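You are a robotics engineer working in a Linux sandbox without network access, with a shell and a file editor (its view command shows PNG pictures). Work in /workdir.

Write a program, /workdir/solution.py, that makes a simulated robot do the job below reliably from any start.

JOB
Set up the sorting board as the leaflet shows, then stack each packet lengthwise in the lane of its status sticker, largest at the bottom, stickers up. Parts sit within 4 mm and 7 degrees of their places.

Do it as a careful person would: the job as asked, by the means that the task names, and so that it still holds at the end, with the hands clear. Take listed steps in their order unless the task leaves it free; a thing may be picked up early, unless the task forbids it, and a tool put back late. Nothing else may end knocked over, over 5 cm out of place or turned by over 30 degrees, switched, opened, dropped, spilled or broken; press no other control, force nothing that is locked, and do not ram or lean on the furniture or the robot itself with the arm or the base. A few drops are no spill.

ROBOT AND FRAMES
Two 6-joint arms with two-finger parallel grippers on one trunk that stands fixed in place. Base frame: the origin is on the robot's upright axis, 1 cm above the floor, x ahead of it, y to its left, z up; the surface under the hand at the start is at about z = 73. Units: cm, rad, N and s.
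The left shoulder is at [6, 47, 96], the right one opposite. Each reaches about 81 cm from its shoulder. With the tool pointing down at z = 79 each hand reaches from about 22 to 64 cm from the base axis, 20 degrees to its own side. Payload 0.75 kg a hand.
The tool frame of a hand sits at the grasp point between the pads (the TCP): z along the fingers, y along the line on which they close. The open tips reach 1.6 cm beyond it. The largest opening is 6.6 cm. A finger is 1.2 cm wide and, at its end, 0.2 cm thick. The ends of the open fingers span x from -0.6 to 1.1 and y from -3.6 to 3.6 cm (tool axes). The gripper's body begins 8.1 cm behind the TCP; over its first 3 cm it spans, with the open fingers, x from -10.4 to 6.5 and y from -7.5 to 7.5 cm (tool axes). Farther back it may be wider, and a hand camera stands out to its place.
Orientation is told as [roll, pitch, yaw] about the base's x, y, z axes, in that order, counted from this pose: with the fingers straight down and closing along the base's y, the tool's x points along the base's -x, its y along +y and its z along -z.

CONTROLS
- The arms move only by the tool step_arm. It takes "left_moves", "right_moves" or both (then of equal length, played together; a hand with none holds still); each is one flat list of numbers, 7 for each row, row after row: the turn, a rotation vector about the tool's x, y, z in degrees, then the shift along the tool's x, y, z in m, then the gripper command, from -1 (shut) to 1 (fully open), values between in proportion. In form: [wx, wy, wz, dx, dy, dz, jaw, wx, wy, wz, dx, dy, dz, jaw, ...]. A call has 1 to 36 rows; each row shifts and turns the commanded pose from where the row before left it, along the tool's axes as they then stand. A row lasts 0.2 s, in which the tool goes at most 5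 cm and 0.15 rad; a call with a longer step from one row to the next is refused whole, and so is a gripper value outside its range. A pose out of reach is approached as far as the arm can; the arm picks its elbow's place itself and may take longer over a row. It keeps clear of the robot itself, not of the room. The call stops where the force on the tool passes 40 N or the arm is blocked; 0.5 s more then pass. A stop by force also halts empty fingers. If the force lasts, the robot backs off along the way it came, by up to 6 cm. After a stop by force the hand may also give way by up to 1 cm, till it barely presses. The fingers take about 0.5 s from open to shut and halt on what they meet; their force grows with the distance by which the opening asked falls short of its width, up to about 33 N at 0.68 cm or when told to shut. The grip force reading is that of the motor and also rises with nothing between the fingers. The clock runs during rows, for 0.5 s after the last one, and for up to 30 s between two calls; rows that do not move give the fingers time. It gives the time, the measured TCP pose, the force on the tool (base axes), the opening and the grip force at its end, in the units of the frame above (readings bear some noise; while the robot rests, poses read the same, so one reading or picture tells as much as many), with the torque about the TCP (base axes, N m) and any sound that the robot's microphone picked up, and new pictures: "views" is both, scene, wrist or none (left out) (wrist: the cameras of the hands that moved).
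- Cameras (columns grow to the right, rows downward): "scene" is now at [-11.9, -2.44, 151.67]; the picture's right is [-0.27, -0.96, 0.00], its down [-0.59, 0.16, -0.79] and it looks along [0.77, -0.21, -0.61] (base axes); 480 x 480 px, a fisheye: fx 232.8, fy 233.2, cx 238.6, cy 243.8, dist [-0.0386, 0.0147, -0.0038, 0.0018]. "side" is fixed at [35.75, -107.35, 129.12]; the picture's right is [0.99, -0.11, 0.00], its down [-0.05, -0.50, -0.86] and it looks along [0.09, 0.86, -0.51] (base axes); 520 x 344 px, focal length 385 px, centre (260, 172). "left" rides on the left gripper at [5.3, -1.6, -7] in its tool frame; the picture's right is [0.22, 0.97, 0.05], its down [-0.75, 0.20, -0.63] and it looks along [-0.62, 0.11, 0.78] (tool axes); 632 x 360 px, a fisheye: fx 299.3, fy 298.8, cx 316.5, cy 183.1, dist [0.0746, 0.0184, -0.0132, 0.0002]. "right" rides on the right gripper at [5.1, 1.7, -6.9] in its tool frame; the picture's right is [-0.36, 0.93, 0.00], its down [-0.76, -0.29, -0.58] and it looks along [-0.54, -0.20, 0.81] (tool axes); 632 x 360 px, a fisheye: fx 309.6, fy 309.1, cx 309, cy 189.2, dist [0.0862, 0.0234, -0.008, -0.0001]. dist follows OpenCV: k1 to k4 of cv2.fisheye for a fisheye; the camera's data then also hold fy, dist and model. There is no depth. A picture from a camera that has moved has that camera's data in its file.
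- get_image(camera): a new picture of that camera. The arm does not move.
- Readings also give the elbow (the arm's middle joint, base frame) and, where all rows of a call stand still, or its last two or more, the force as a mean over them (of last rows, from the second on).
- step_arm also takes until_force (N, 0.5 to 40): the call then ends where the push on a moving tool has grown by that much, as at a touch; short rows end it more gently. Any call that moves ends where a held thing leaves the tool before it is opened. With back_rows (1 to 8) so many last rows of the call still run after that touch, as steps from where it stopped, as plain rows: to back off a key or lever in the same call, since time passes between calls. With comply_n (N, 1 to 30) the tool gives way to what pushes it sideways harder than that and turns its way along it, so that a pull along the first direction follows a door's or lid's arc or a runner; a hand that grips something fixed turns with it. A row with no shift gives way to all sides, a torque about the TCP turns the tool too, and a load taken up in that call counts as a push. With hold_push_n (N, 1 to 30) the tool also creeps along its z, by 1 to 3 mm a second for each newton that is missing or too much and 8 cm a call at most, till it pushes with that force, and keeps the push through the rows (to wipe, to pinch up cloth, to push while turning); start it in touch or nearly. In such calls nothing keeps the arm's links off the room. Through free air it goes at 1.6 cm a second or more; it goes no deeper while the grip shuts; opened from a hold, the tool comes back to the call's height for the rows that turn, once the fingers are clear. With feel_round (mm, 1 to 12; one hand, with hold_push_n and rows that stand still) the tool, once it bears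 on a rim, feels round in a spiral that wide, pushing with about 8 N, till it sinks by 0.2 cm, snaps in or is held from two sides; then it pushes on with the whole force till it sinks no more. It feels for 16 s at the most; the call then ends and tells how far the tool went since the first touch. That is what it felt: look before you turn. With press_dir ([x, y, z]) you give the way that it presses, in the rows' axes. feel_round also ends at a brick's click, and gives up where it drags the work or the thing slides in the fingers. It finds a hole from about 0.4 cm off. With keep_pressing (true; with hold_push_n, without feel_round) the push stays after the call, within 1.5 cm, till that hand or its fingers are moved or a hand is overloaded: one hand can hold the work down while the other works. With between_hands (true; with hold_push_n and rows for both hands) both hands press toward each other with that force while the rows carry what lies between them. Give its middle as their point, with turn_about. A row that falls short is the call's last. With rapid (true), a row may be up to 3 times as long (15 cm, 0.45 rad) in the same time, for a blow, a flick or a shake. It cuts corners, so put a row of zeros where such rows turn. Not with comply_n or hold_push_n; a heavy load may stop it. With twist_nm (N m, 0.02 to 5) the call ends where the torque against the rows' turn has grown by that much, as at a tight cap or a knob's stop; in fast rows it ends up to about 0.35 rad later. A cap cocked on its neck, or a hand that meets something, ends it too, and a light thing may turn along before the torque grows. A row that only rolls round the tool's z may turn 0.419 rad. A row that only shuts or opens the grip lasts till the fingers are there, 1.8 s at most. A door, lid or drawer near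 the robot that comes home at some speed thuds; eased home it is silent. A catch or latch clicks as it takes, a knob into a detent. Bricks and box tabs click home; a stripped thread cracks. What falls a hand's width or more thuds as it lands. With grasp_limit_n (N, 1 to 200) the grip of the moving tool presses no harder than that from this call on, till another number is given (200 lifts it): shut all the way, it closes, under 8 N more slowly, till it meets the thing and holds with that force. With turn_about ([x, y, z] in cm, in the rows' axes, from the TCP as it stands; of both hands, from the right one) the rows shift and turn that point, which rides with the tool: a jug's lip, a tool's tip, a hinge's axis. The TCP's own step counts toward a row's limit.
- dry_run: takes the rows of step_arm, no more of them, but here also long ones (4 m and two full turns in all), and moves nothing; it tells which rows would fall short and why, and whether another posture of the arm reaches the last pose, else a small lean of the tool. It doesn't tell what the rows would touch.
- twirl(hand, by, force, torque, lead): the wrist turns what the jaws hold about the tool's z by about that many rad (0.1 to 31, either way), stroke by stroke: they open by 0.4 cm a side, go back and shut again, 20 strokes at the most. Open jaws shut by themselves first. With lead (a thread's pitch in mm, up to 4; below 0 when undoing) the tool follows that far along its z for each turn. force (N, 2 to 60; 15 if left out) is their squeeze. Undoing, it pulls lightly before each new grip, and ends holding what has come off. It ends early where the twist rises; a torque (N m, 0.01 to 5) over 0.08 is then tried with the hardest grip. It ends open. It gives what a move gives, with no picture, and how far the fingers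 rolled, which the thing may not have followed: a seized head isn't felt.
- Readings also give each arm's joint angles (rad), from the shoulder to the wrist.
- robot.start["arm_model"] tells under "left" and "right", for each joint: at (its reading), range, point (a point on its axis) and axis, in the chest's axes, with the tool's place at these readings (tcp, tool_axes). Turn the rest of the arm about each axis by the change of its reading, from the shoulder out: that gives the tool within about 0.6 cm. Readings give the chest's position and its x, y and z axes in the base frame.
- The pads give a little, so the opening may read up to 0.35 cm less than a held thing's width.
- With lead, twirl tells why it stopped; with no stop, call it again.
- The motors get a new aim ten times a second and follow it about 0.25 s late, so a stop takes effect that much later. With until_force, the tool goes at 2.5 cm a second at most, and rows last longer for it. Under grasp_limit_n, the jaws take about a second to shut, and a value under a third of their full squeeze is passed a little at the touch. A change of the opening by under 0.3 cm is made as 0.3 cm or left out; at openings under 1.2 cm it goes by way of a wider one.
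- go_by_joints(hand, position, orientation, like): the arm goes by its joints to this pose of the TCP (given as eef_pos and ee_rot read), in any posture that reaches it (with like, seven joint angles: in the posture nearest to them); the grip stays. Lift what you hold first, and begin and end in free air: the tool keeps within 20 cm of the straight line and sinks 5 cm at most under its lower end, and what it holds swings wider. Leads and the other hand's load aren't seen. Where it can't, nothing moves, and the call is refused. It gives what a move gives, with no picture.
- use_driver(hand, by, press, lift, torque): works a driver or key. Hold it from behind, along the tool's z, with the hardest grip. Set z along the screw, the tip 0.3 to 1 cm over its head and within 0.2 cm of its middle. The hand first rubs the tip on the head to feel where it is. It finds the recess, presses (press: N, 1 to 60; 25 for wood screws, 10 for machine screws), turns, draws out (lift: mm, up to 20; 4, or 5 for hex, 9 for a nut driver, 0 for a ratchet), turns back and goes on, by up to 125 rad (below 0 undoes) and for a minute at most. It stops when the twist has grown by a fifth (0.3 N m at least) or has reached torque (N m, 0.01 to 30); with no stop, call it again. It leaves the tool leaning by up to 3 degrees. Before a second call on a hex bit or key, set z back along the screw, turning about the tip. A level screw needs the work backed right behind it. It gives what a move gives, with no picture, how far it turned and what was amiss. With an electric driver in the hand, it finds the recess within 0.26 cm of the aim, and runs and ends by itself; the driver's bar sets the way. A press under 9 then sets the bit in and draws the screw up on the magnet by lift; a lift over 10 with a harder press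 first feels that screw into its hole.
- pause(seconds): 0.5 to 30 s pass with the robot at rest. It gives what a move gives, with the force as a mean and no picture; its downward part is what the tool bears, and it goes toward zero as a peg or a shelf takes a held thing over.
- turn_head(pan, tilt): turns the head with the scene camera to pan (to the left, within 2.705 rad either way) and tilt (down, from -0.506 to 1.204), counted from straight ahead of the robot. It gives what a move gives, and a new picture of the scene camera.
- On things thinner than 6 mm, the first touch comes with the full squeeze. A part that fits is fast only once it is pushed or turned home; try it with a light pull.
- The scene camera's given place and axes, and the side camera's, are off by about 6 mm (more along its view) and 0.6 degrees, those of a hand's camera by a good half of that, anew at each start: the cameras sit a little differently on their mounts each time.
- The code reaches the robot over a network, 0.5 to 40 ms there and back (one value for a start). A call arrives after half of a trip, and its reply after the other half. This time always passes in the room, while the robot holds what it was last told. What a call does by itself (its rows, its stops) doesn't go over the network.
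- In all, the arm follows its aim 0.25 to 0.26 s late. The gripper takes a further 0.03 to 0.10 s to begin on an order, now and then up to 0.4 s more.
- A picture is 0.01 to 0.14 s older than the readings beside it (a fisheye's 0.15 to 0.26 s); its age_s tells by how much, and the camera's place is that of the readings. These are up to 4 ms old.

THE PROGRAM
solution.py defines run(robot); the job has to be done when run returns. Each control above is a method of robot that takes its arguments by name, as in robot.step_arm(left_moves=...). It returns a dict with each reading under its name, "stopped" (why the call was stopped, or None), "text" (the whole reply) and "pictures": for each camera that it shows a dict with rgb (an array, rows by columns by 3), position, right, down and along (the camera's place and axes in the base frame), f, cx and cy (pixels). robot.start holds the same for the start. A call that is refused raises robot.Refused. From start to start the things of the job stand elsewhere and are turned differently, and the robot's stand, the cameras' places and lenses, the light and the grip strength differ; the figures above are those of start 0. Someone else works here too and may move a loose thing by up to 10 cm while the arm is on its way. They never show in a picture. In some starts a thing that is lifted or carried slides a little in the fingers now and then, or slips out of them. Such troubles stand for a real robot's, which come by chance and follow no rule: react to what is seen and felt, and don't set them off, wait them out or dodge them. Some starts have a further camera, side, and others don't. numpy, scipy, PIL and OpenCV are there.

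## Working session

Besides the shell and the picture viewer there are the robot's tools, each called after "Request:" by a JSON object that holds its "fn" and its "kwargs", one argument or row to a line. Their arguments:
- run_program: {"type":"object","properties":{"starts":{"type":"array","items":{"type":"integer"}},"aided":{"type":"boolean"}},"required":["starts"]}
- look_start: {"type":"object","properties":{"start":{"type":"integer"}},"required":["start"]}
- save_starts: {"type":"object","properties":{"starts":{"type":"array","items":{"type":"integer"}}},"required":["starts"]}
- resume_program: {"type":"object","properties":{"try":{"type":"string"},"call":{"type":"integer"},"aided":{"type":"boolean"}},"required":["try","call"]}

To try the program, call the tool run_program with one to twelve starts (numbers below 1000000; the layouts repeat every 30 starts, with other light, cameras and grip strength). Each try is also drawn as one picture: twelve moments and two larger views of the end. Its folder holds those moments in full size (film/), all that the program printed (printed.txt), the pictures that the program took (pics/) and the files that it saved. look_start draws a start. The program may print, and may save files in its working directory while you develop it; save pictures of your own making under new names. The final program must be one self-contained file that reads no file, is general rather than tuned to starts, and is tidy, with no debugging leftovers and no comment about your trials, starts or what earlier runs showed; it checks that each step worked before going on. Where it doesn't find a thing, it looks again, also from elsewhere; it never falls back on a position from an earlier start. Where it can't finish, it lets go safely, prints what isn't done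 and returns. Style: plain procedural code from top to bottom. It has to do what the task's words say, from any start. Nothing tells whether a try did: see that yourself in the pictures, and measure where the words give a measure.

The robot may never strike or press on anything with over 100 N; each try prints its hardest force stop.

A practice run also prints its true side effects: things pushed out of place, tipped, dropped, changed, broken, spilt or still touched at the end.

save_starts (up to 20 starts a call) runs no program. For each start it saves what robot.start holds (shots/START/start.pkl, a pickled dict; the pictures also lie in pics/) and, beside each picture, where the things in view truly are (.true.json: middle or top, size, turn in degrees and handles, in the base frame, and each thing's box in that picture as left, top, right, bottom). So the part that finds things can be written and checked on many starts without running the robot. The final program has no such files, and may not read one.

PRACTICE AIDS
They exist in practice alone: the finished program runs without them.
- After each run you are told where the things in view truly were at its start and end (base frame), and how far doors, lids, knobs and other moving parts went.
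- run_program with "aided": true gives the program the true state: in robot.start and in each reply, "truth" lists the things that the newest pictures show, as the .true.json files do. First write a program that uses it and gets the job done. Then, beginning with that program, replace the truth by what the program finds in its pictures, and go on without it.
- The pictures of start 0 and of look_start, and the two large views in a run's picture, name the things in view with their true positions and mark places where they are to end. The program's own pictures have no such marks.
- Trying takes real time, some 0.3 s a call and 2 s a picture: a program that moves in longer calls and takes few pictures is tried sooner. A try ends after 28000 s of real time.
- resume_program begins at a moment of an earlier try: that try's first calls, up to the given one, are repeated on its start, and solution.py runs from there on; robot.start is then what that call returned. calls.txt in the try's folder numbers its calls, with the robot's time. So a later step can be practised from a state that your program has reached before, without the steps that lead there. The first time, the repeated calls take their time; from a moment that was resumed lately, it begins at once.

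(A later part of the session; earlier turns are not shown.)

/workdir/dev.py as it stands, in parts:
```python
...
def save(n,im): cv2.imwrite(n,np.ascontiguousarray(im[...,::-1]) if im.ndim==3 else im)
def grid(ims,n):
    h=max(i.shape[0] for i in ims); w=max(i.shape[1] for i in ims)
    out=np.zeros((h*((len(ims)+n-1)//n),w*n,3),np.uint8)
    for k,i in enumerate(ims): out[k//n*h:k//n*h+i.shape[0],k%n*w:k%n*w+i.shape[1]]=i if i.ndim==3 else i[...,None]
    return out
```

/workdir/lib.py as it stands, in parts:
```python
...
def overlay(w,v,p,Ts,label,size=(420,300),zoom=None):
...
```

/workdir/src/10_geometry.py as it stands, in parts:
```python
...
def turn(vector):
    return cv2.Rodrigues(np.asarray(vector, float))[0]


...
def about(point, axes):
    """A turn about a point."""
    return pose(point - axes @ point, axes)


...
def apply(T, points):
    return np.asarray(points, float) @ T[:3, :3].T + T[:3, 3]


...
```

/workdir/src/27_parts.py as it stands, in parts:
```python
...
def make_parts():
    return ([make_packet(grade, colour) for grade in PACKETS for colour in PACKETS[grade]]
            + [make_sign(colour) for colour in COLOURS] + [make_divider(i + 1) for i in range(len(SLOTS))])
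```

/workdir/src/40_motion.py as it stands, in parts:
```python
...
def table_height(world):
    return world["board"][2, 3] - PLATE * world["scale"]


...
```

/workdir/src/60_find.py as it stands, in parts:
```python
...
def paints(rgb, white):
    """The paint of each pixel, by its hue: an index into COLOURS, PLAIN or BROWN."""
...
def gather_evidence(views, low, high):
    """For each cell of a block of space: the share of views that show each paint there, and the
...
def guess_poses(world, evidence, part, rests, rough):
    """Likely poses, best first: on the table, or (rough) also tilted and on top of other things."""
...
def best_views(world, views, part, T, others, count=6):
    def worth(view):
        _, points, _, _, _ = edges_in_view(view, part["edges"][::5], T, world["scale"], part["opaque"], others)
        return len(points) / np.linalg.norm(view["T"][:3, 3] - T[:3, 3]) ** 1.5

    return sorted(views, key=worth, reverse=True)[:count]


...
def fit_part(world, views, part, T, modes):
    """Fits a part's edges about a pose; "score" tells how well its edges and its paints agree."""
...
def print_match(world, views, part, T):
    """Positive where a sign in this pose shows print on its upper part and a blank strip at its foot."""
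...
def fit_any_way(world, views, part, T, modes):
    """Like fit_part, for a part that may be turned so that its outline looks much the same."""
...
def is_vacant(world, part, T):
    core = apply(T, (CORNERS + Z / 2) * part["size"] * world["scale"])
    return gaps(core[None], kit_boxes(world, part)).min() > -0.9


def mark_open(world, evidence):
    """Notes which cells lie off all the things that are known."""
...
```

```bash
cd /workdir && cat src/70_plan.py src/72_moves.py
```

```text
# ---------------------------------------------------------------- planning grasps
# A hold is one arm's grasp of a part at one place: "grasp" is the tool's pose in the part's frame,
# "tool" its pose in the room (rolled off the grasp where reach demands it), "cost" its risk.

REGRASP_COST, PASSING_COST, DETOUR_COST = 2.5, 6.0, 12.0
STRAIGHT_ELBOW = 0.2


def list_grasps(world, part, T):
    """The pinches on the sides of the part that face upward in this pose: poses, widths, bites and costs."""
    first, last = placed([part["boxes"][0], part["boxes"][-1]], pose(), world["scale"])
    grasps = []
    for inward, (closing, (B, size)) in itertools.product((X, Y, Z, -X, -Y, -Z), ((X, first), (Y, first), (Z, last))):
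        along, width, thickness = np.cross(closing, inward), size @ closing, abs(size @ inward)
        if T[2, :3] @ inward > -0.4 or inward @ closing or width > WIDE - 0.35 or (closing[1] and inward[2]):
            continue
        span, bites = abs(size @ along) / 2 - 1.0, [bite for bite in (1.0, 1.5, 2.0) if bite < thickness - 0.9]
        if part["kind"] == "divider" and closing[2]:
            bites = [0.85]
        for lean, offset, bite, flip in itertools.product(np.arange(-60, 61, 7.5) * DEG, np.linspace(-span, span, 9),
                                                          bites or [thickness - 0.06], (1, -1)):
            ahead = np.cos(lean) * inward + np.sin(lean) * along
            axes = np.array([flip * (np.cos(lean) * along - np.sin(lean) * inward), flip * closing, ahead]).T
            corner = 0.5 * abs(np.sin(lean)) * (bite < 1)
            tip = B[:3, 3] + offset * along + (bite - corner - thickness / 2) * inward
            cost = (0.03 * offset ** 2 + 0.3 * (offset / span) ** 2 + 0.6 * (2 - bite) ** 2 + 0.7 * lean ** 2
                    + 3 * corner + 0.2 / (WIDE - width) ** 2)
            grasps.append((pose(tip - axes @ TIP, axes), width, bite, cost))
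    return [np.array(column) for column in zip(*grasps)]


def jaw_gap(width, roll=0.0):
    """The least opening with which the fingers pass down or up beside a part."""
    return min(width + (0.7 if width > 1 else 1.2) + 2.2 * abs(roll), WIDE)


def pose_costs(arm, tools, widths, boxes, roll=0.0):
    """The risk of working at each tool pose: infinite out of reach or without room."""
    costs = np.full(len(tools), np.inf)
    spare = -0.5 if arm["held"] else 0.7
    usable = reachable(arm, tools, spare) & (tools[:, 2, 2] < -0.4 - 0.1 * spare)
    usable[usable] = reachable(arm, shifted(tools[usable], HOVER * Z), -0.5)
    for width in np.unique(widths[usable]):
        some = usable & (widths == width)
        room = clearances(gripper_pieces(arm, jaw_gap(width, roll)), tools[some], boxes)
        costs[some] = np.where(room > -0.15, 3 * np.exp(-room / 0.3) + 0.5 * np.exp(-room), np.inf)
        costs[some] += 0.15 * sum(~reachable(arm, tools[some], margin) for margin in (1.2, 2, 3))
        costs[some] += 0.15 / (solve(arm["hand"], tools[some])[:, 2] - STRAIGHT_ELBOW) ** 2
    return costs


def rolled(world, part, T, grasps, roll, taking):
    """Tool poses that lean off these grasps: round the pinch for taking, round the part's lower edge for leaving."""
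    if not taking:
        return T @ about(np.sign(roll) * part["size"][0] * world["scale"] / 2 * X, turn(roll * Y)) @ grasps
    pinches = T @ grasps @ pose(PINCH)
    tilts = Rotation.from_rotvec(roll * unit(np.cross(Z, pinches[:, :3, 1]))).as_matrix()
    return pose(pinches[:, :3, 3], tilts @ pinches[:, :3, :3]) @ pose(-PINCH)


def list_holds(world, part, T, grasps, taking):
    """For each arm and grasp, the best hold for taking the part from a pose or for leaving it there."""
    poses, widths, bites, own_costs = grasps
    boxes, holds = obstacles(world, part), {}
    usual = {"packet": 9, "sign": 16, "divider": 12}[part["kind"]] * DEG * (1 if taking else 0.6)
    rolls = np.array(sorted(range(-8, 9), key=abs)) * usual / 3
    for arm in world["arms"].values():
        body = np.array([corners(box) for box in body_boxes(arm)])
        room = clearances(body, poses, placed(part["boxes"], pose(), world["scale"]))
        best = np.where((room > 0.8) | (arm["held"] is part), np.inf, -1)
        for roll in rolls if taking or part["kind"] == "packet" else rolls[:1]:
            risk = abs(roll / usual) ** 1.7 + 0.5 * bool(roll)
            index = np.flatnonzero((best > risk) & (abs(roll) * widths / 2 < bites - 0.35))
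            if not len(index):
                break
            tools = rolled(world, part, T, poses[index], roll, taking)
            for i, tool_pose, cost in zip(index, tools, pose_costs(arm, tools, widths[index], boxes, roll) + risk):
                if cost < best[i]:
                    best[i] = cost
                    holds[arm["hand"], i] = {"hand": arm["hand"], "grasp": poses[i], "width": widths[i], "roll": roll,
                                             "bite": bites[i], "tool": tool_pose, "cost": cost + own_costs[i] / 2}
    return holds


# ---------------------------------------------------------------- planning moves
# A move takes a part with one hold ("take") and leaves it with another ("leave") in a pose "T",
# which lies "depth" deep in a slot or pocket. Where these are holds of different hands, the one
# passes the part to the other in the air.

DEPTHS = {"packet": 0.0, "sign": POCKET_TOP, "divider": RAIL_TOP}


def cheapest(options):
    return min(options, key=lambda option: option["cost"], default=None)


def free_table(world):
    """Spots on the table that lie well within its edges."""
    x, y, across, along = cv2.boundingRect(world["table"])
    return np.array([(a, b, table_height(world)) for a in range(x, x + across, 3) for b in range(y, y + along, 3)
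                     if cv2.pointPolygonTest(world["table"], (a, b), True) > 4])


def list_stops(world, part, avoid):
    """Poses in which a part can wait for another grasp, and their costs: free table, for a sign rather a pocket."""
    boxes, scale = kit_boxes(world, part) + world["racks"] + list(avoid), world["scale"]
    stops = pose(free_table(world)[:, None], turns(Z, np.arange(0, 360, 15) * DEG)).reshape(-1, 4, 4)
    room = clearances(((CORNERS + Z / 2) * (part["size"] * scale + 2 * X))[None], stops, boxes)
    stops, costs = stops[room > 0.8], 2 * np.exp(-room[room > 0.8])
    if part["kind"] != "sign":
        return stops, costs
    pockets = np.array([way for y in LANES
                        for way in ways_round(part, world["board"] @ pose(scale * (POCKET_X * X + y * Y)))])
    empty = clearances(corners(block(-0.5, 0.5, -3, 3, 2.5, 6))[None], pockets, boxes) > 0.2
    return np.r_[stops, pockets[empty]], np.r_[costs + 0.7 * DETOUR_COST, np.zeros(empty.sum())]


def leg_costs(world, holds, stops, boxes):
    """For each stop and hold: the cost of the hold and of its grasp at that stop (without boxes, by reach alone)."""
    costs = np.full((len(stops), len(holds) + 1), np.inf)
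    for i, hold in enumerate(holds):
        arm, tools = world["arms"][hold["hand"]], stops @ hold["grasp"]
        costs[:, i] = hold["cost"] + pose_costs(arm, tools, np.full(len(tools), hold["width"]), boxes)
    return costs


def varied(holds):
    """The cheapest hold for each arm and orientation."""
    kinds = {}
    for hold in sorted(holds, key=lambda hold: hold["cost"]):
        kinds.setdefault((hold["hand"], *hold["grasp"][:3, :3].round(2).ravel()), hold)
    return list(kinds.values())


def relay_move(world, part, takes, leaves, avoid):
    """The best move to a stop from which one of the last holds can take the part, or else nearer to that."""
    (stops, own_costs), takes, leaves = list_stops(world, part, avoid), varied(takes), varied(leaves)
    goal = world["board"] @ part["seat"]
    for boxes, keep in (([], 80), (obstacles(world, part), 1)):
        first = leg_costs(world, takes, stops, boxes)
        farther = DETOUR_COST + np.abs(stops[:, 1, 3] - goal[1, 3]) / 8 - stops[:, :3, 1] @ goal[:3, 1]
        costs = own_costs + first.min(1) + np.minimum(leg_costs(world, leaves, stops, boxes).min(1), farther)
        best = np.argsort(costs)[:keep]
        if not np.isfinite(costs).any():
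            return None
        stops, own_costs = stops[best], own_costs[best]
    take = takes[first[best[0]].argmin()]
    return {"take": take, "leave": {**take, "tool": stops[0] @ take["grasp"], "roll": 0.0}, "T": stops[0],
            "depth": POCKET_TOP * world["scale"] * (stops[0, 2, 3] > table_height(world)), "last": False,
            "cost": costs[best[0]] + REGRASP_COST}


def meeting(world, holds):
    """A pose in the air in which two hands reach their grasps of a part most easily, or None."""
    random, count, boxes = world["random"], 6000, obstacles(world)
    places = random.uniform((28, -12, 18), (50, 12, 36), (count, 3)) + table_height(world) * Z
    poses, costs = pose(places, Rotation.random(count, random).as_matrix()), np.zeros(count)
    for hold, back in itertools.product(holds, (0, 1.5 * HOVER)):
        arm, tools = world["arms"][hold["hand"]], poses @ hold["grasp"] @ pose(-back * Z)
        costs += np.abs(solve(arm["hand"], tools) - [0, 0, 1.4, 0, 1.1, 0]) ** 2 @ [0, 0, 2, 1, 2, 0.2]
        fine = reachable(arm, tools, 2.5)
        fine[fine] = clearances(gripper_pieces(arm, WIDE), tools[fine], boxes) > 3.5
        poses, costs = poses[fine], costs[fine]
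    return poses[costs.argmin()] if len(poses) else None


def room_beside(world, take, hand, grasps, width):
    """The gap between the hand of one hold and another hand that comes in open for each of these grasps."""
    boxes = placed(gripper_boxes(world["arms"][take["hand"]], jaw_gap(take["width"])), take["grasp"], 1)
    pieces = gripper_pieces(world["arms"][hand], jaw_gap(width + 0.6))
    return np.min([clearances(pieces, grasps @ pose(-back * Z), boxes) for back in (0, 3)], 0)


def spread_of(holds, count):
    """Some of the holds, more of the cheap ones."""
    holds = sorted(holds, key=lambda hold: hold["cost"])
    return [holds[i] for i in np.unique((len(holds) * np.linspace(0, 0.95, count) ** 2).astype(int))] if holds else []


def passing_move(world, takes, leaves):
    """The best move that passes the part to one of the last holds of the other hand."""
    options = []
    for take in spread_of(takes, 40):
        others = spread_of([hold for hold in leaves if hold["hand"] != take["hand"]], 150)
        room = room_beside(world, take, others[0]["hand"], np.array([h["grasp"] for h in others]), others[0]["width"])
        options += [{"take": take, "leave": hold, "depth": 0.0, "last": False,
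                     "cost": take["cost"] + hold["cost"] + 3 / gap ** 2 + PASSING_COST}
                    for hold, gap in zip(others, room) if gap > 0.7]
    for option in spread_of(options, 25):
        option["T"] = meeting(world, (option["take"], option["leave"]))
        if option["T"] is not None:
            return option
    return None


def best_move(world, part, grasps, takes, direct=True, avoid=()):
    """The cheapest way toward the part's seat that begins with one of these holds (not direct: to a stop)."""
    if not takes:
        return None
    goals, moves = ways_round(part, world["board"] @ part["seat"]), []
    for goal in goals if direct else []:
        moves += [{"take": takes[key], "leave": leave, "T": goal, "depth": DEPTHS[part["kind"]] * world["scale"],
                   "last": True, "cost": takes[key]["cost"] + leave["cost"]}
                  for key, leave in list_holds(world, part, goal, grasps, False).items() if key in takes]
    least = cheapest(takes.values())["cost"]
    if not moves or cheapest(moves)["cost"] > least + REGRASP_COST:
        upright = list_grasps(world, part, goals[0])
        leaves = [hold for goal in goals for hold in list_holds(world, part, goal, upright, False).values()]
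        moves += filter(None, [relay_move(world, part, takes.values(), leaves, avoid)])
        if not moves or (part["kind"] == "sign" and direct and cheapest(moves)["cost"] > least + PASSING_COST):
            leaves += [{"hand": hand, "grasp": grasp, "width": width, "cost": cost + PASSING_COST}
                       for grasp, width, _, cost in zip(*upright) for hand in HANDS]
            moves += filter(None, [passing_move(world, takes.values(), leaves)])
    return {**cheapest(moves), "direct": direct, "avoid": avoid} if moves else None


def plan_move(world, part, direct=True, avoid=()):
    grasps = list_grasps(world, part, part["T"])
    return best_move(world, part, grasps, list_holds(world, part, part["T"], grasps, True), direct, avoid)


def present_grasp(arm):
    return inverse(arm["grip"])[None], np.array([arm["width"]]), np.full(1, np.inf), np.zeros(1)


def present_hold(arm):
    return {"hand": arm["hand"], "grasp": inverse(arm["grip"]), "width": arm["width"], "cost": 0.0}


def plan_carry(world, arm, direct, avoid):
    """Like plan_move, for a part that is in the hand."""
    return best_move(world, arm["held"], present_grasp(arm), {(arm["hand"], 0): present_hold(arm)}, direct, avoid)
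```

```bash
cd /workdir && cat src/80_handle.py src/90_run.py
```

```text
# ---------------------------------------------------------------- taking and leaving parts

GENTLE, FIRM = 12, 200


def roomiest_gap(world, arm, part, hold):
    """The opening that leaves the fingers most room between the part and its neighbours."""
    boxes, width = obstacles(world, part), hold["width"]
    return max(np.linspace(jaw_gap(width, hold["roll"]), jaw_gap(width + 1.6, hold["roll"]), 5),
               key=lambda gap: min(clearances(finger_pieces(gap), hold["tool"][None], boxes)[0], (gap - width) / 2))


def is_holding(world, arm, roll=0.0):
    return -min(0.5, arm["width"] - 0.06) < opening(world, arm) - arm["width"] < 0.5 + 2.5 * abs(roll)


def rise(world, arm, height, way=Z, drift=np.zeros(3)):
    """Straight up or along another way, slowly at first, and with a sideways drift at the start."""
    here = tool(world, arm)
    return glide(world, arm, [shifted(here, h * way + min(2.5 * h, 1) * drift) for h in (0.2, 0.5, 1, 1.5, 2, height)], 1.2)


def squared_grip(seen, grasp):
    """The part's pose in the tool once the closing fingers have centred and squared it."""
    slip = pose(-PINCH) @ seen @ grasp @ pose(PINCH)
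    return pose(PINCH + slip[:3, 3] * [1, 0, 1], turn(turn_of(slip) * Y)) @ pose(-PINCH) @ inverse(grasp)


def close_in(world, arm, goal, width, tolerance):
    """Brings the open fingers to a pose, the more exactly the less room they have beside the part."""
    tips = TIP + np.outer([1, -1], Y) * max(width / 2, 2)
    tolerance = np.array([1, 1, 1.6]) * np.clip((arm["jaw"] - width) / 4, 0.1, tolerance)
    return glide(world, arm, [goal], 0.7) and settle(world, arm, goal, tips, tolerance)


def pinch(world, arm, part, T, hold):
    """Shuts the fingers on a part in this pose. Tells whether they hold it; if not, they open again."""
    gap, roll, seen = arm["jaw"], hold.get("roll", 0.0), inverse(tool(world, arm)) @ T
    set_jaws(world, arm, 0, grasp_limit_n=GENTLE if part["kind"] == "packet" or roll else FIRM)
    arm["width"] = hold["width"]
    if is_holding(world, arm, roll):
        arm.update(held=part, grip=squared_grip(seen, hold["grasp"]))
    else:
        set_jaws(world, arm, gap)
    return arm["held"] is part


def take(world, part, hold):
    """Picks a part up, measuring it again on the way. Tells whether it is in the hand."""
    arm, relative = world["arms"][hold["hand"]], inverse(part["T"]) @ hold["tool"]
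    gap, across = roomiest_gap(world, arm, part, hold), (part["T"] @ hold["grasp"])[:3, 1]
    up = unit(Z - across[2] * across)
    top = max((corners(box) @ up).max() for box in placed(part["boxes"], part["T"], world["scale"]))
    above = top - (apply(hold["tool"], finger_pieces(gap)[:2]) @ up).min() + 0.6
    make_way(world, arm)
    arm["jaw"] = WIDE
    if not travel(world, arm, shifted(hold["tool"], above * up + max(HOVER - above, 2) * Z)):
        return False
    for height, tolerance in ((above, 0.17), (0, 0.22)):
        seen = confirm(world, [hand_view(world, arm)], part)
        goal, arm["jaw"] = shifted(part["T"] @ relative, height * up), gap
        if not (seen and close_in(world, arm, goal, hold["width"], tolerance)):
            rise(world, arm, HOVER - height, up)
            return False
    if hold["bite"] < 0.6:
        glide(world, arm, [shifted(goal, -0.25 * up)], 0.2, False)
    if not pinch(world, arm, part, part["T"], hold):
        rise(world, arm, HOVER, up)
        return False
    swing = (tool(world, arm) @ arm["grip"] - part["T"])[:3, 3] * [1, 1, 0]
    part.update(T=None, accepted=False)
    rise(world, arm, HOVER, drift=-0.8 * swing * (part["kind"] == "sign"))
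    if hold["roll"] and part["kind"] != "packet":
        set_jaws(world, arm, 0, grasp_limit_n=FIRM)
    return True


def both_views(world, arm, watcher):
    """A picture by the working hand, and one by the watching hand with the working gripper blanked out."""
    views = [hand_view(world, arm)]
    if watcher:
        views.append(hand_view(world, watcher))
        blank_out(views[1], apply(tool(world, arm), gripper_pieces(arm, opening(world, arm))), 1)
    return views


def measure_grip(world, arm, watcher, fitter=fit_part):
    """Measures how the part lies in the hand, where it may have slid. Tells whether it was seen there."""
    if not is_holding(world, arm):
        return False
    views, here = both_views(world, arm, watcher), tool(world, arm)
    thin, guess, fits = arm["width"] < 1, here @ arm["grip"], []
    for slide, swing in ((0.15, 0.04), (0.35, 0.07), (0.7, 0.16)):
        twists = np.diag([slide, 0.04, slide, 0.08 if thin else 0.03, swing, 0.02 if thin else 0.008])
        modes = modes_about(apply(here, PINCH), guess[:3, 3], twists @ np.kron(np.eye(2), here[:3, :3].T))
        fit = fitter(world, views, arm["held"], guess, modes)
        fits.append((fit["score"] - 0.03 * slide, fit["T"]))
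    score, T = max(fits, key=lambda fit: fit[0])
    if score > GOOD_FIT:
        arm["grip"] = inverse(here) @ T
    return score > GOOD_FIT


def leaving_hold(world, arm, part, T):
    return list_holds(world, part, T, present_grasp(arm), False).get((arm["hand"], 0))


def entry_path(world, arm, move):
    """Tool poses that bring a thin part into its slot: one end first, up to that end's stop, then level."""
    half, depth, paths = arm["held"]["size"][1] * world["scale"] / 2, move["depth"], []
    for end in (1, -1):
        tilt = about(end * half * Y, turn(-0.27 * end * depth / half * X))
        stages = ((tilt, -0.35, depth + 0.3), (tilt, -0.35, 0.66 * depth), (tilt, 0.22, 0.66 * depth),
                  (pose(), 0.2, 0.5 * depth), (pose(), 0, 0))
        paths.append(np.array([move["T"] @ pose(end * slide * Y + height * Z) @ T @ inverse(arm["grip"])
                               for T, slide, height in stages]))
    return max(paths, key=lambda path: reachable(arm, path).all() + solve(arm["hand"], path[1])[2])


def lower(world, arm, move, watcher, trusting):
    """Lowers the held part from above into its place. Gives the hold there, or None if it did not get in."""
    part, depth = arm["held"], move["depth"]
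    for height, tolerance in ((1.0, [0.4, 0.4, 0.5]), (0, [0.13, 0.13, 0.22])):
        hold = (measure_grip(world, arm, watcher) or trusting) and leaving_hold(world, arm, part, move["T"])
        if not hold or not is_holding(world, arm):
            return None
        path = entry_path(world, arm, move) if depth else [shifted(hold["tool"], 0.25 * Z)]
        goal, feet = shifted(path[0], height * Z), apply(arm["grip"], (CORNERS[::2] + Z / 2) * part["size"])
        if not (glide(world, arm, [goal], 0.7) and settle(world, arm, goal, feet, tolerance)):
            return None
    if depth:
        if not (glide(world, arm, path[1:2], 0.35) and glide(world, arm, path[2:], 0.35, False)):
            return None
        measure_grip(world, arm, watcher)
        ends = apply(inverse(move["T"]) @ tool(world, arm) @ arm["grip"], np.outer([0.5, -0.5], Y) * part["size"])
        if abs(ends[:, 0].mean()) > 0.6 or ends[:, 2].max() > depth - 0.7 or not is_holding(world, arm):
            return None
    return hold


def let_go(world, arm, gap, T):
    """Leaves the held part, which should come to rest in that pose, and lifts the hand off it."""
    set_jaws(world, arm, gap)
    arm["held"]["T"], arm["held"] = T, None
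    rise(world, arm, HOVER)
    set_jaws(world, arm, WIDE)


def put_down(world, arm):
    """The last resort: leaves the held part, turned as it is, on the roomiest spot of the table in reach."""
    here, pieces = tool(world, arm), load_pieces(world, arm, WIDE)
    offset = here[:3, 3] * [1, 1, 0] + (apply(here, pieces)[..., 2].min() - 0.4) * Z
    goals = pose(free_table(world) - offset) @ here
    worth = clearances(pieces, goals, kit_boxes(world) + world["racks"]) + 9 * reachable(arm, goals)
    if travel(world, arm, shifted(goals[worth.argmax()], HOVER * Z)):
        glide(world, arm, [goals[worth.argmax()]], 0.5)
    let_go(world, arm, jaw_gap(arm["width"]), tool(world, arm) @ arm["grip"])


def deliver(world, arm, move, trusting):
    """Leaves the held part in the move's place and checks it there. Tells whether the hand let go."""
    part, watcher = arm["held"], partner(world, arm)
    if not travel(world, arm, shifted(move["leave"]["tool"], HOVER * Z)):
        return False
    if arm["width"] > 1 or not go_to_see(world, watcher, part, shifted(move["T"], 3 * Z)):
        watcher = None
    hold = lower(world, arm, move, watcher, trusting)
    if not hold:
        rise(world, arm, 4)
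        return False
    let_go(world, arm, roomiest_gap(world, arm, part, hold), move["T"])
    if not confirm(world, both_views(world, arm, watcher), part):
        look_around(world, move["T"][:3, 3])
    return True


def back_off(world, arm):
    rise(world, arm, 1.5 * HOVER, -tool(world, arm)[:3, 2])


def hand_over(world, arm, move):
    """Passes the held part to the other hand in the air. Gives the arm that holds it in the end."""
    part, other, hold = arm["held"], partner(world, arm), {**move["leave"], "roll": 0.0}

    def goal(back):
        return tool(world, arm) @ arm["grip"] @ hold["grasp"] @ pose(-back * Z)

    def is_ready():
        return (measure_grip(world, arm, other)
                and room_beside(world, present_hold(arm), other["hand"], hold["grasp"][None], hold["width"])[0] > 0.3)

    if not (travel(world, arm, move["T"] @ inverse(arm["grip"])) and go_to_see(world, other, part, move["T"])
            and is_ready() and route(world, other, goal(1.5 * HOVER))[1] and travel(world, other, goal(1.5 * HOVER))):
        return arm
    other["jaw"] = jaw_gap(hold["width"] + 0.6)
    if not (all(is_ready() and close_in(world, other, goal(back), hold["width"], 0.17) for back in (4, 0))
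            and pinch(world, other, part, tool(world, arm) @ arm["grip"], hold)):
        back_off(world, other)
        return arm
    set_jaws(world, arm, jaw_gap(arm["width"] + 0.6))
    arm["held"] = None
    back_off(world, arm)
    measure_grip(world, other, arm, fit_any_way)
    return other


def carry(world, arm, move):
    """Brings the held part to its place, planning anew after each setback."""
    part = arm["held"]
    for attempt in range(9):
        if not is_holding(world, arm):
            world["reading"] = world["robot"].pause(seconds=1.5)
            if opening(world, arm) < 0.06:
                arm["held"], part["lost_at"] = None, tool(world, arm)[:3, 3]
                rise(world, arm, HOVER)
                return
        make_way(world, arm)
        if attempt:
            move = plan_carry(world, arm, move["direct"] and attempt < 6, move["avoid"])
        if not move or not is_holding(world, arm) or attempt == 8:
            break
        if move["leave"]["hand"] != arm["hand"]:
            arm = hand_over(world, arm, move)
        elif deliver(world, arm, move, attempt > 2):
            return
    put_down(world, arm)
    look_around(world, part["T"][:3, 3])


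# ---------------------------------------------------------------- the job

MOST_TRIES, EASY_COST = 9, 2.0


def make_move(world, part, move):
    part["tries"] += 1
    if take(world, part, move["take"]):
        carry(world, world["arms"][move["take"]["hand"]], move)
        part["accepted"] = is_near_seat(world, part, 0.21 + 0.025 * part["tries"])
    else:
        look_around(world, middle_of(world, part))


def in_the_way(world, part):
    """The parts that lie on this one or in its seat."""
    above = [other for other in lying_on(world, part, part["T"])
             if middle_of(world, other)[2] > middle_of(world, part)[2] and other["kind"] == "packet"]
    return above + [other for other in lying_on(world, part, world["board"] @ part["seat"])
                    if not is_seated(world, other)]


def move_aside(world, part, blocked):
    """A move that takes a part well away from another one."""
    return plan_move(world, part, False, [(pose(middle_of(world, blocked), blocked["T"][:3, :3]), blocked["size"] + 7)])


def clearing_move(world, part):
    """A part to take away so that this one can be moved, and the move for that."""
    blockers = in_the_way(world, part)
    if blockers:
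        return blockers[0], move_aside(world, blockers[0], part)
    others = [other for other in world["parts"] if other is not part and other["T"] is not None]
    for other in sorted(others, key=lambda other: np.linalg.norm(middle_of(world, other) - middle_of(world, part)))[:5]:
        T, other["T"] = other["T"], None
        helps, other["T"] = plan_move(world, part), T
        other = (in_the_way(world, other) + [other])[0]
        move = helps and move_aside(world, other, part)
        if move:
            return other, move
    return part, None


def next_move(world, waiting):
    """The part to move next, and its move.

    A sign that needs an empty pocket on its way goes first. Otherwise it is the first part that is easy
    to take, else the easiest, else one that makes room.
    """
    options = []
    for part in waiting:
        move = not in_the_way(world, part) and plan_move(world, part)
        if not move:
            continue
        if part["kind"] == "sign" and not part["tries"]:
            if not move["last"] and move["cost"] < DETOUR_COST:
                return part, move
        elif move["take"]["cost"] < EASY_COST:
            return part, move
        options.append((part, move))
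    if options:
        return min(options, key=lambda option: option[1]["cost"])
    return next((option for option in (clearing_move(world, part) for part in waiting) if option[1]), (None, None))


def work(world):
    """Seats the parts step by step, and looks for any that is lost. Tells whether all are seated."""
    while True:
        waiting = [part for part in world["parts"] if not is_seated(world, part)]
        if not waiting:
            return True
        lost = [part for part in waiting if part["T"] is None and part["tries"] < MOST_TRIES]
        if lost:
            search(world, lost[0])
            lost[0]["tries"] += 3 * (lost[0]["T"] is None)
            continue
        step = min(part["step"] for part in waiting)
        waiting = [part for part in waiting if part["step"] == step and part["tries"] < MOST_TRIES]
        waiting.sort(key=lambda part: (not part["tries"], -abs((world["board"] @ part["seat"])[1, 3])))
        part, move = next_move(world, waiting)
        if not move or part["tries"] >= MOST_TRIES:
            return False
        make_move(world, part, move)


def inspect(world):
    """Looks the whole board over. Tells whether all parts are seated."""
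    look_over(world, apply(world["board"], [(x, y, 5) for x in range(-12, 10, 3) for y in range(-21, 22, 3)]), 6)
    return all(is_seated(world, part) for part in world["parts"])


def run(robot):
    world = make_world(robot)
    if take_stock(world):
        for _ in range(3):
            if not work(world) or inspect(world):
                break
    for arm in world["arms"].values():
        park(world, arm)
    for part in world["parts"]:
        if part["seat"] is None or not is_near_seat(world, part, 0.4, 7 * DEG):
            print("Not done:", part["name"], "is not in its place")
```

```bash
cd /workdir && cat dbg0.py dbg5.py lib.py m54.py ed.py o.sh t.sh build.sh
```

```text
import pickle,time,glob,os
_o=open('o.txt','w',buffering=1)
np.set_printoptions(precision=2,suppress=True,linewidth=200)
def say(*a): print(*a,file=_o)
def checkpoint(w):
    r={k:v for k,v in w['reading'].items() if k not in('pictures','truth')}
    pickle.dump({**w,'robot':None,'reading':r},open('ck_%.2f.pkl'%r['t'],'wb'))
def restore(robot):
    t=robot.start['t']
    if t<1: return None
    F=glob.glob('/workdir/runs/*/ck_*.pkl'); f=min(F,key=lambda f:abs(float(f.split('ck_')[1][:-4])-t))
    w=pickle.load(open(f,'rb')); say('restored',f,t,np.subtract(w['reading']['left_eef_pos'],robot.start['left_eef_pos'])); w['robot']=robot; w['reading']=robot.start
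    return w

_W={}; _V=[]; _F=open('fits.pkl','wb')
def _t(): return '%6.1f #%d'%(_W['w']['reading']['t'],_W['robot'].n)
def _d(a):
    if isinstance(a,dict) and 'name' in a: return a['name']
    if isinstance(a,dict) and 'offsets' in a: return a['hand']
    if isinstance(a,dict) and 'take' in a: return 'move(%s -> %s at %s yaw %.0f last %s c%.1f)'%(_d(a['take']),_d(a['leave']),a['T'][:3,3].round(1),heading(a['T'])/DEG,a['last'],a['cost'])
    if isinstance(a,dict) and 'grasp' in a: g=a['grasp']; return '%s[l%.0f tip%s r%.0f c%.1f]'%(a['hand'][0],np.arcsin(np.clip(g[1,2],-1,1))/DEG,apply(g,TIP).round(1),a.get('roll',0)/DEG,a['cost'])
    if a is None or isinstance(a,(bool,np.bool_,int,str)): return str(a)
    if isinstance(a,float): return '%.2f'%a
    if isinstance(a,np.ndarray) and a.shape==(3,): return str(a.round(1))
    return ''
def _wrap(name,pre=False,extra=None):
    f=globals().get(name)
    if f is None: return
    def g(*a,**k):
        if pre: say(_t(),'>',name,*filter(None,map(_d,a[1:])))
        n=_W['robot'].n; r=f(*a,**k)
        say(_t(),' ',name,*([] if pre else filter(None,map(_d,a[1:]))),'=',_d(r),extra(a,r,_W['robot'].n-n) if extra else '')
        if (name=='lower' and not r) or name=='look_around':
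            _W['bad']=_W.get('bad',0)+1
            if _W['bad']>_BAD: raise _Stop('trouble')
        return r
    globals()[name]=g
class _Robot:
    def __init__(s,r): s.r=r; s.n=0; s.p=0; s.start=r.start; s.Refused=r.Refused
    def __getattr__(s,k):
        def f(**kw):
            s.n+=1
            if time.time()-_T0>_LIMIT: raise _Stop('time')
            try: r=getattr(s.r,k)(**kw)
            except s.Refused as e: say('REFUSED',k,e); raise
            if r.get('stopped'): say(_t(),'STOPPED',r['stopped'])
            for l in r.get('text','').split('\n'):
                if 'sound' in l.lower() or 'heard' in l.lower(): say(_t(),'SOUND',l)
            return r
        return f
def _pack(views): return [{**v,'rgb':cv2.imencode('.jpg',v['rgb'],[1,97,cv2.IMWRITE_JPEG_SAMPLING_FACTOR,cv2.IMWRITE_JPEG_SAMPLING_FACTOR_444])[1],'free':cv2.imencode('.png',v['free'])[1],'paint':cv2.imencode('.png',v['paint'])[1]} for v in views]
_find_lost=find_lost
def find_lost(w,views,low,high):
    lost=[p for p in w['parts'] if p['T'] is None]
    if lost: pickle.dump({'w':{**w,'robot':None,'reading':None},'views':_pack(views),'low':low,'high':high},open('lost_%d.pkl'%_W['robot'].n,'wb'))
    _find_lost(w,views,low,high)
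    for p in lost: say(_t(),'FOUND' if p['T'] is not None else 'LOST',p['name'],*([] if p['T'] is None else [p['T'][:3,3],'up',p['T'][2,:3]]))
_fit_part=fit_part
def fit_part(w,views,part,T,modes):
    r=_fit_part(w,views,part,T,modes)
    if w['table'] is not None:
        n=len(_V); _V.append(0); d=twist_between(T,r['T'])
        say(_t(),'   fit%d'%n,part['name'],'v%d sup %.2f paint %.2f n %d'%(len(views),r['support'],r['paint'],r['count']),'mm',(d[:3]*10).round(1),'deg',(d[3:]/DEG).round(1))
        pickle.dump({'n':n,'t':w['reading']['t'],'name':part['name'],'T':T,'modes':modes,'fit':r,'scale':w['scale'],'board':w['board'],'poses':[p['T'] for p in w['parts']],
          'views':None if views is _W.get('views') else _pack(views)},_F); _F.flush(); _W['views']=views
    return r
def _err(a,r,n):
    d=twist_between(np.reshape(a[2],(-1,4,4))[-1],tool(a[0],a[1])); return 'calls %d mm %s deg %.1f F %s'%(n,(d[:3]*10).round(1),np.linalg.norm(d[3:])/DEG,np.round(a[0]['reading'][a[1]['hand']+'_wrist_force']))
def _seat(w,p):
    if p['T'] is None or p['seat'] is None: return 'unknown'
    m=pose(p['size'][2]/2*Z); d=(inverse(w['board'])@p['T']@m-p['seat']@m)[:3,3]; return 'seat mm %s deg %.1f'%((d*10).round(1),min(np.linalg.norm(twist_between(x,p['T'])[3:]) for x in ways_round(p,w['board']@p['seat']))/DEG)
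for _n in ('take','carry','lower','look_around','search','put_down','clearing_move','inspect','hand_over','make_room'): _wrap(_n,True)
for _n in ('plan_carry','go_to_see','let_go'): _wrap(_n)
_wrap('confirm',extra=lambda a,r,n:_seat(a[0],a[2]))
_wrap('settle',extra=_err); _wrap('glide',extra=_err)
_wrap('set_jaws',extra=lambda a,r,n:'open %.2f N %.1f'%(opening(a[0],a[1]),a[0]['reading'][a[1]['hand']+'_grasp_force']))
_plan_move=plan_move
def plan_move(w,*a):
    checkpoint(w); r=_plan_move(w,*a); say('\n'+_t(),'PLAN',*map(_d,a),_d(r)); return r
_make_world=make_world; _take_stock=take_stock; _run=run
def make_world(robot):
    w=restore(robot); _W['resumed']=bool(w); f=_make_world(robot) if not w else w
    if w:
        for p,q in zip(w['parts'],make_parts()): p.update({k:v for k,v in q.items() if k not in p or k in('edges','skin','boxes','opaque','rests')})
        if 'patch' in globals(): patch(w)
    _W['w']=f; return f
def take_stock(w):
    if _W['resumed']: return True
    r=_take_stock(w); say(_t(),'stock',r,'k %.3f'%w['scale'],w['board'][:3,3],'%.1f'%(heading(w['board'])/DEG),w['order'],'missing',[p['name'] for p in w['parts'] if p['T'] is None]); return r
def run(robot):
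    _W['robot']=_Robot(robot); t0=time.time()
    try: _run(_W['robot'])
    except _Stop as e: say('ABORT',e); print('ABORT',e)
    except Exception:
        import traceback; say(traceback.format_exc()); raise
    w=_W['w']; checkpoint(w)
    for p in w['parts']:
        if p['tries']: say('END',p['name'],p['tries'],_seat(w,p))
    say('END',_t(),'real %.0f cpu %.0f'%(time.time()-t0,time.process_time()))

class _Stop(Exception): pass
_T0=time.time(); _LIMIT=3200; _BAD=6
_follow=follow; _G=open('follow.pkl','wb')
def follow(w,a,path,free=True):
    b=dict(hand=a['hand'],q0=joints(w,a)-a['offsets'],aim0=solve(a['hand'],a['aim']),miss=a['miss'].copy(),path=np.array(path)-a['offsets'],free=free,held=_d(a['held']),known=a['aim_known'])
    r=_follow(w,a,path,free); pickle.dump(dict(b,q1=joints(w,a)-a['offsets'],aim1=solve(a['hand'],a['aim']),ok=r,F=w['reading'][a['hand']+'_wrist_force'],M=w['reading'][a['hand']+'_moment'],n=_W['robot'].n),_G); _G.flush(); return r
import glob as _g
for _f in sorted(_g.glob('/workdir/src/[0-9]*.py')): exec(compile(open(_f).read(),_f,'exec'))
from dev import truth,start,save,grid
import pickle,json,glob,time
np.set_printoptions(precision=3,suppress=True,linewidth=170)
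def draw(view,items,s=2,flip=True,gamma=0.7,label=None):
    im=(255*(view['rgb']/255)**gamma).astype(np.uint8); im[view['free']==0]//=np.array([1,2,2],np.uint8)
    im=cv2.resize(im,None,fx=s,fy=s,interpolation=cv2.INTER_CUBIC)
    for px,col in items:
        for u in (px+.5)*s-.5:
            u=np.round(u).astype(int)
            if 0<=u[0]<im.shape[1] and 0<=u[1]<im.shape[0]: im[u[1]:u[1]+1+(s>1),u[0]:u[0]+1+(s>1)]=col
    im=np.ascontiguousarray(im[::-1,::-1]) if flip else im
    if label: cv2.putText(im,label,(5,18),0,0.55,(255,255,0),2)
    return im
def plane(view,T,x0,x1,y0,y1,res,scale=1):
    a,b=np.meshgrid(np.arange(x1,x0,-res),np.arange(y1,y0,-res),indexing='ij')
    px=project(view,apply(T,np.stack([a,b,a*0],-1)*scale))
    return sample(view['rgb'],px,cv2.INTER_CUBIC),in_sight(view,px)
def log(s):
    return pickle.load(open(sorted(glob.glob(f'/workdir/runs/*_start{s}/log.pkl'))[-1],'rb'))
def prep(s):
    L=log(s); w=L['w']; V=L['views']+L['cal']
    g=apply(w['board'],np.stack(np.meshgrid(np.linspace(-6,6,8),np.linspace(-18,16,20),[0]),-1).reshape(-1,3))
    for h in HANDS:
        c=np.median([np.median(sample(v['rgb'],project(v,g))[in_sight(v,project(v,g))],0) for v in L['cal'] if v['hand']==h],0)
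        w['arms'][h]['white']=c
        for v in V+L['leaf']:
            if v['hand']==h: v['paint']=paints(v['rgb'],c)
    return L,w,V
def fits(run):
    f=open(glob.glob(f'/workdir/runs/{run}/fits.pkl')[0],'rb'); out=[]
    while True:
        try: out.append(pickle.load(f))
        except Exception: return out
        if out[-1]['views'] is None: out[-1]['views']=out[-2]['views']
def unpack(r):
    V=[{**v,**{k:cv2.imdecode(v[k],-1) for k in('rgb','free','paint')}} for v in r['views']]
    w={'board':r['board'],'scale':r['scale'],'parts':make_parts(),'leaflet':[],'racks':[]}
    for p,T in zip(w['parts'],r['poses']): p['T']=T
    return w,V,[p for p in w['parts'] if p['name']==r['name']][0]
def overlay(w,v,p,Ts,label,size=(420,300),zoom=None):
    px=[edges_in_view(v,p['edges'],T,w['scale'],p['opaque'],screens(w,p,T))[2] for T in Ts]
    a=project(v,apply(Ts[-1],p['edges'][:,:3]*w['scale'])); a=np.clip(a,0,[631,359]); c=(a.min(0)+a.max(0))/2; z=zoom or min(4,*(np.array(size)/(np.ptp(a,axis=0)+30)))
    M=np.array([[-z,0,size[0]/2+z*c[0]],[0,-z,size[1]/2+z*c[1]]]); im=(255*(v['rgb']/255)**.7).astype(np.uint8); im[v['free']==0]//=np.array([1,2,2],np.uint8)
    im=cv2.warpAffine(im,M,size,flags=cv2.INTER_CUBIC)
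    for q,col in zip(px[::-1],[(255,0,255),(0,255,255)]):
        for u in np.round(q@M[:,:2].T+M[:,2]).astype(int):
            if 0<=u[0]<size[0] and 0<=u[1]<size[1]: im[u[1]:u[1]+2,u[0]:u[0]+2]=col
    cv2.putText(im,label,(4,16),0,0.5,(255,255,0),2); return im
def stream(f):
    f=open(f,'rb'); out=[]
    while True:
        try: out.append(pickle.load(f))
        except Exception: return out
from lib import *
import sys
ims=[]
for f in sys.argv[1:]:
    L=pickle.load(open('runs/'+f+'.pkl','rb')); w=L['w']; V=[{**v,**{k:cv2.imdecode(v[k],-1) for k in('rgb','free')}} for v in L['views']]
    for v in V: v['paint']=paints(v['rgb'],w['arms'][v['hand']]['white'])
    for p,q in zip(w['parts'],make_parts()): p.update({k:v for k,v in q.items() if k not in p or k in('edges','skin','boxes','opaque','rests')})
    lost=[p for p in w['parts'] if p['T'] is None]; t0=time.time(); find_lost(w,V,L['low'],L['high']); t1=time.time()
    for p in lost:
        if p['T'] is None:
            print(f,p['name'],'LOST'); ims+=[overlay(w,v,p,[pose(p['lost_at']*[1,1,0]+Z*table_height(w))],'lost',size=(400,280),zoom=1.2) for v in V[:3]]; continue
        r=fit_part(w,V,p,p['T'],LYING_STILL); m=plan_move(w,p)
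        print(f,p['name'],p['T'][:3,3].round(1),'up',p['T'][2,:3].round(2),'sup %.2f paint %.2f'%(r['support'],r['paint']),m and (m['take']['hand'],m['leave']['hand'],m['last'],'w %.1f roll %.0f c %.1f'%(m['take']['width'],m['take']['roll']/DEG,m['cost'])),'%.0f+%.0fs'%(t1-t0,time.time()-t1))
        ims+=[overlay(w,v,p,[p['T']],f[-12:],size=(400,280)) for v in best_views(w,V,p,p['T'],[],3)]
save('v/a.png',grid(ims,3))
def sub(f,a,b):
    f='/workdir/'+(f if '.' in f else __import__('glob').glob('src/%s_*.py'%f,root_dir='/workdir')[0]); s=open(f).read(); assert s.count(a)==1,(f,a,s.count(a)); open(f,'w').write(s.replace(a,b))
def put(f,name,text):
    """replace a top-level def"""
    import re
    f='/workdir/'+__import__('glob').glob('src/%s_*.py'%f,root_dir='/workdir')[0]; s=open(f).read()
    m=re.search(r'^def %s\(.*?\n\n\n'%name,s+'\n\n',re.S|re.M); assert m,name
    open(f,'w').write(s[:m.start()]+(text.strip('\n')+'\n\n\n' if text else '')+s[m.end():])
# compact log: o.sh RUN [from] [to]
sed -n "${2:-1},${3:-\$}p" runs/$1/o.txt | grep -v -E "> (take|carry|lower)|set_jaws [a-z]+ [1-9]|let_go|carry =|take = True|lower = [lr]|^$|calls 0" | sed 's/ packet//; s/ = True//; s/calls 1 //; s/ 0.70//; s/  */ /g; s/\[ /[/g' | cut -d'#' -f2- | cut -c1-150 | awk '{k=$1 $3 $4; if ($2 ~ /^fit/ && k==p) next; p=($2 ~ /^fit/)?k:""; print}'
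# troubles only: t.sh RUNPREFIX
for d in runs/$1*; do echo "== $d"; grep -n -E "stock|STOPPED|SOUND|REFUSED|= False|lower = None|PLAN.*None$|> look_around|> search|> put_down|> clearing|> hand_over|FOUND|LOST|ABORT|Error|real " $d/o.txt | sed 's/ packet//; s/  */ /g; s/: *[0-9.]* #/ #/' | cut -c1-140; grep "^END.*seat" $d/o.txt | tr -d '[]' | awk '{n=NF; d=sqrt($(n-4)^2+$(n-3)^2+$(n-2)^2); printf "%s%s:%d/%.1f ", substr($2,1,1),substr($3,1,1),$(n-7),d} END {print ""}'; done
cd /workdir; cat src/[0-9]*.py $1 > solution.py; python3 -c "import solution"
```

```bash
cd /workdir && nproc && free -m && cat > m55.py <<'EOF'
from lib import *
import sys
ims=[]
f=sys.argv[1]
L=pickle.load(open('runs/'+f+'.pkl','rb')); w=L['w']; V=[{**v,**{k:cv2.imdecode(v[k],-1) for k in('rgb','free')}} for v in L['views']]
for v in V: v['paint']=paints(v['rgb'],w['arms'][v['hand']]['white'])
for p,q in zip(w['parts'],make_parts()): p.update({k:v for k,v in q.items() if k not in p or k in('edges','skin','boxes','opaque','rests')})
p=[p for p in w['parts'] if p['T'] is None][0]
ev=gather_evidence(V,(*L['low'][:2],table_height(w)),(*L['high'][:2],table_height(w)+15))
mark_open(w,ev); G=guess_poses(w,ev,p,p['rests'],True)
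modes=np.diag([0.3,0.3,0.28,.08,.08,0.07])
print('table',table_height(w),len(V))
for sc,T in G:
    r=fit_part(w,V,p,T,modes); m=apply(r['T'],p['size'][2]/2*Z)
    mid=p['size'][2]*w['scale']/2*Z
    pm=[print_match(w,V,p,r['T']@about(mid,turn(k*np.pi/2*X))) for k in range(4)] if p['kind']=='sign' else 0
    r2=fit_any_way(w,V,p,r['T'],modes)
    print('%.2f'%sc,is_vacant(w,p,T),m.round(1),r['T'][2,:3].round(2),'sup %.2f paint %.2f n %d'%(r['support'],r['paint'],r['count']),np.round(pm,3),'->',r2['T'][2,:3].round(2),'%.2f %.2f'%(r2['support'],r2['paint']))
    if len(ims)<9: ims+=[overlay(w,v,p,[r2['T']],'%.2f'%sc,size=(400,280)) for v in best_views(w,V,p,r2['T'],[],3)]
save('v/a.png',grid(ims,3))
EOF
python3 m55.py 017_start38/lost_383
```

```text
2
               total        used        free      shared  buff/cache   available
Mem:            3984         341        3664          13         204        3643
Swap:              0           0           0
table 73.01261636942543 5
1.08 True [ 73.1 -50.6  75.3] [-0.83  0.    0.56] sup 0.54 paint 1.00 n 611 [ 0.003  0.001 -0.002  0.005] -> [-0.84 -0.54  0.01] 0.43 0.84
1.07 True [ 73.  -50.6  75.4] [ 0.83  0.   -0.56] sup 0.54 paint 1.00 n 611 [ 0.001  0.001 -0.001  0.005] -> [0.84 0.54 0.02] 0.45 0.83
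1.03 True [ 73.2 -50.9  74.9] [-0.85  0.52 -0.09] sup 0.44 paint 0.87 n 601 [-0.014  0.004  0.017 -0.007] -> [-0.85 -0.51  0.12] 0.46 0.86
1.02 True [ 73.3 -50.6  75.2] [ 0.87 -0.02 -0.49] sup 0.51 paint 0.95 n 612 [ 0.037 -0.    -0.057  0.006] -> [ 0.87 -0.01 -0.49] 0.51 0.95
1.01 True [ 73.2 -50.8  74.5] [-0.84 -0.54  0.01] sup 0.44 paint 0.83 n 591 [ 0.003  0.004  0.001 -0.001] -> [-0.83 -0.    0.56] 0.54 1.00
1.00 True [ 72.4 -50.7  75.8] [-0.86 -0.    0.51] sup 0.50 paint 0.76 n 611 [ 0.005  0.002 -0.002  0.005] -> [-0.83  0.01  0.56] 0.51 0.94
0.91 True [ 72.7 -50.6  75.7] [-0.86  0.02 -0.51] sup 0.50 paint 0.95 n 612 [ 0.014  0.005 -0.017  0.001] -> [-0.83 -0.   -0.56] 0.53 1.00
0.91 True [ 73.4 -50.6  75.1] [-0.87 -0.01  0.49] sup 0.51 paint 0.98 n 612 [-0.048  0.     0.032  0.006] -> [-0.83 -0.   -0.56] 0.54 1.00
0.91 True [ 72.9 -50.6  75.5] [0.87 0.02 0.49] sup 0.47 paint 0.96 n 612 [-0.014  0.006  0.015  0.   ] -> [ 0.83  0.   -0.56] 0.53 1.00
0.90 True [ 72.9 -50.3  76. ] [-0.92 -0.39 -0.1 ] sup 0.34 paint 0.79 n 630 [ 0.029 -0.104 -0.023  0.072] -> [-0.87 -0.   -0.5 ] 0.46 0.94
0.89 True [ 73.1 -50.7  75.2] [ 0.86 -0.51  0.02] sup 0.37 paint 0.88 n 604 [-0.018 -0.013  0.022  0.008] -> [0.85 0.52 0.09] 0.43 0.89
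0.88 True [ 73.1 -50.4  75.8] [-0.8   0.58 -0.17] sup 0.41 paint 0.94 n 630 [-0.017  0.018  0.017 -0.024] -> [-0.83 -0.01 -0.56] 0.54 1.00
```

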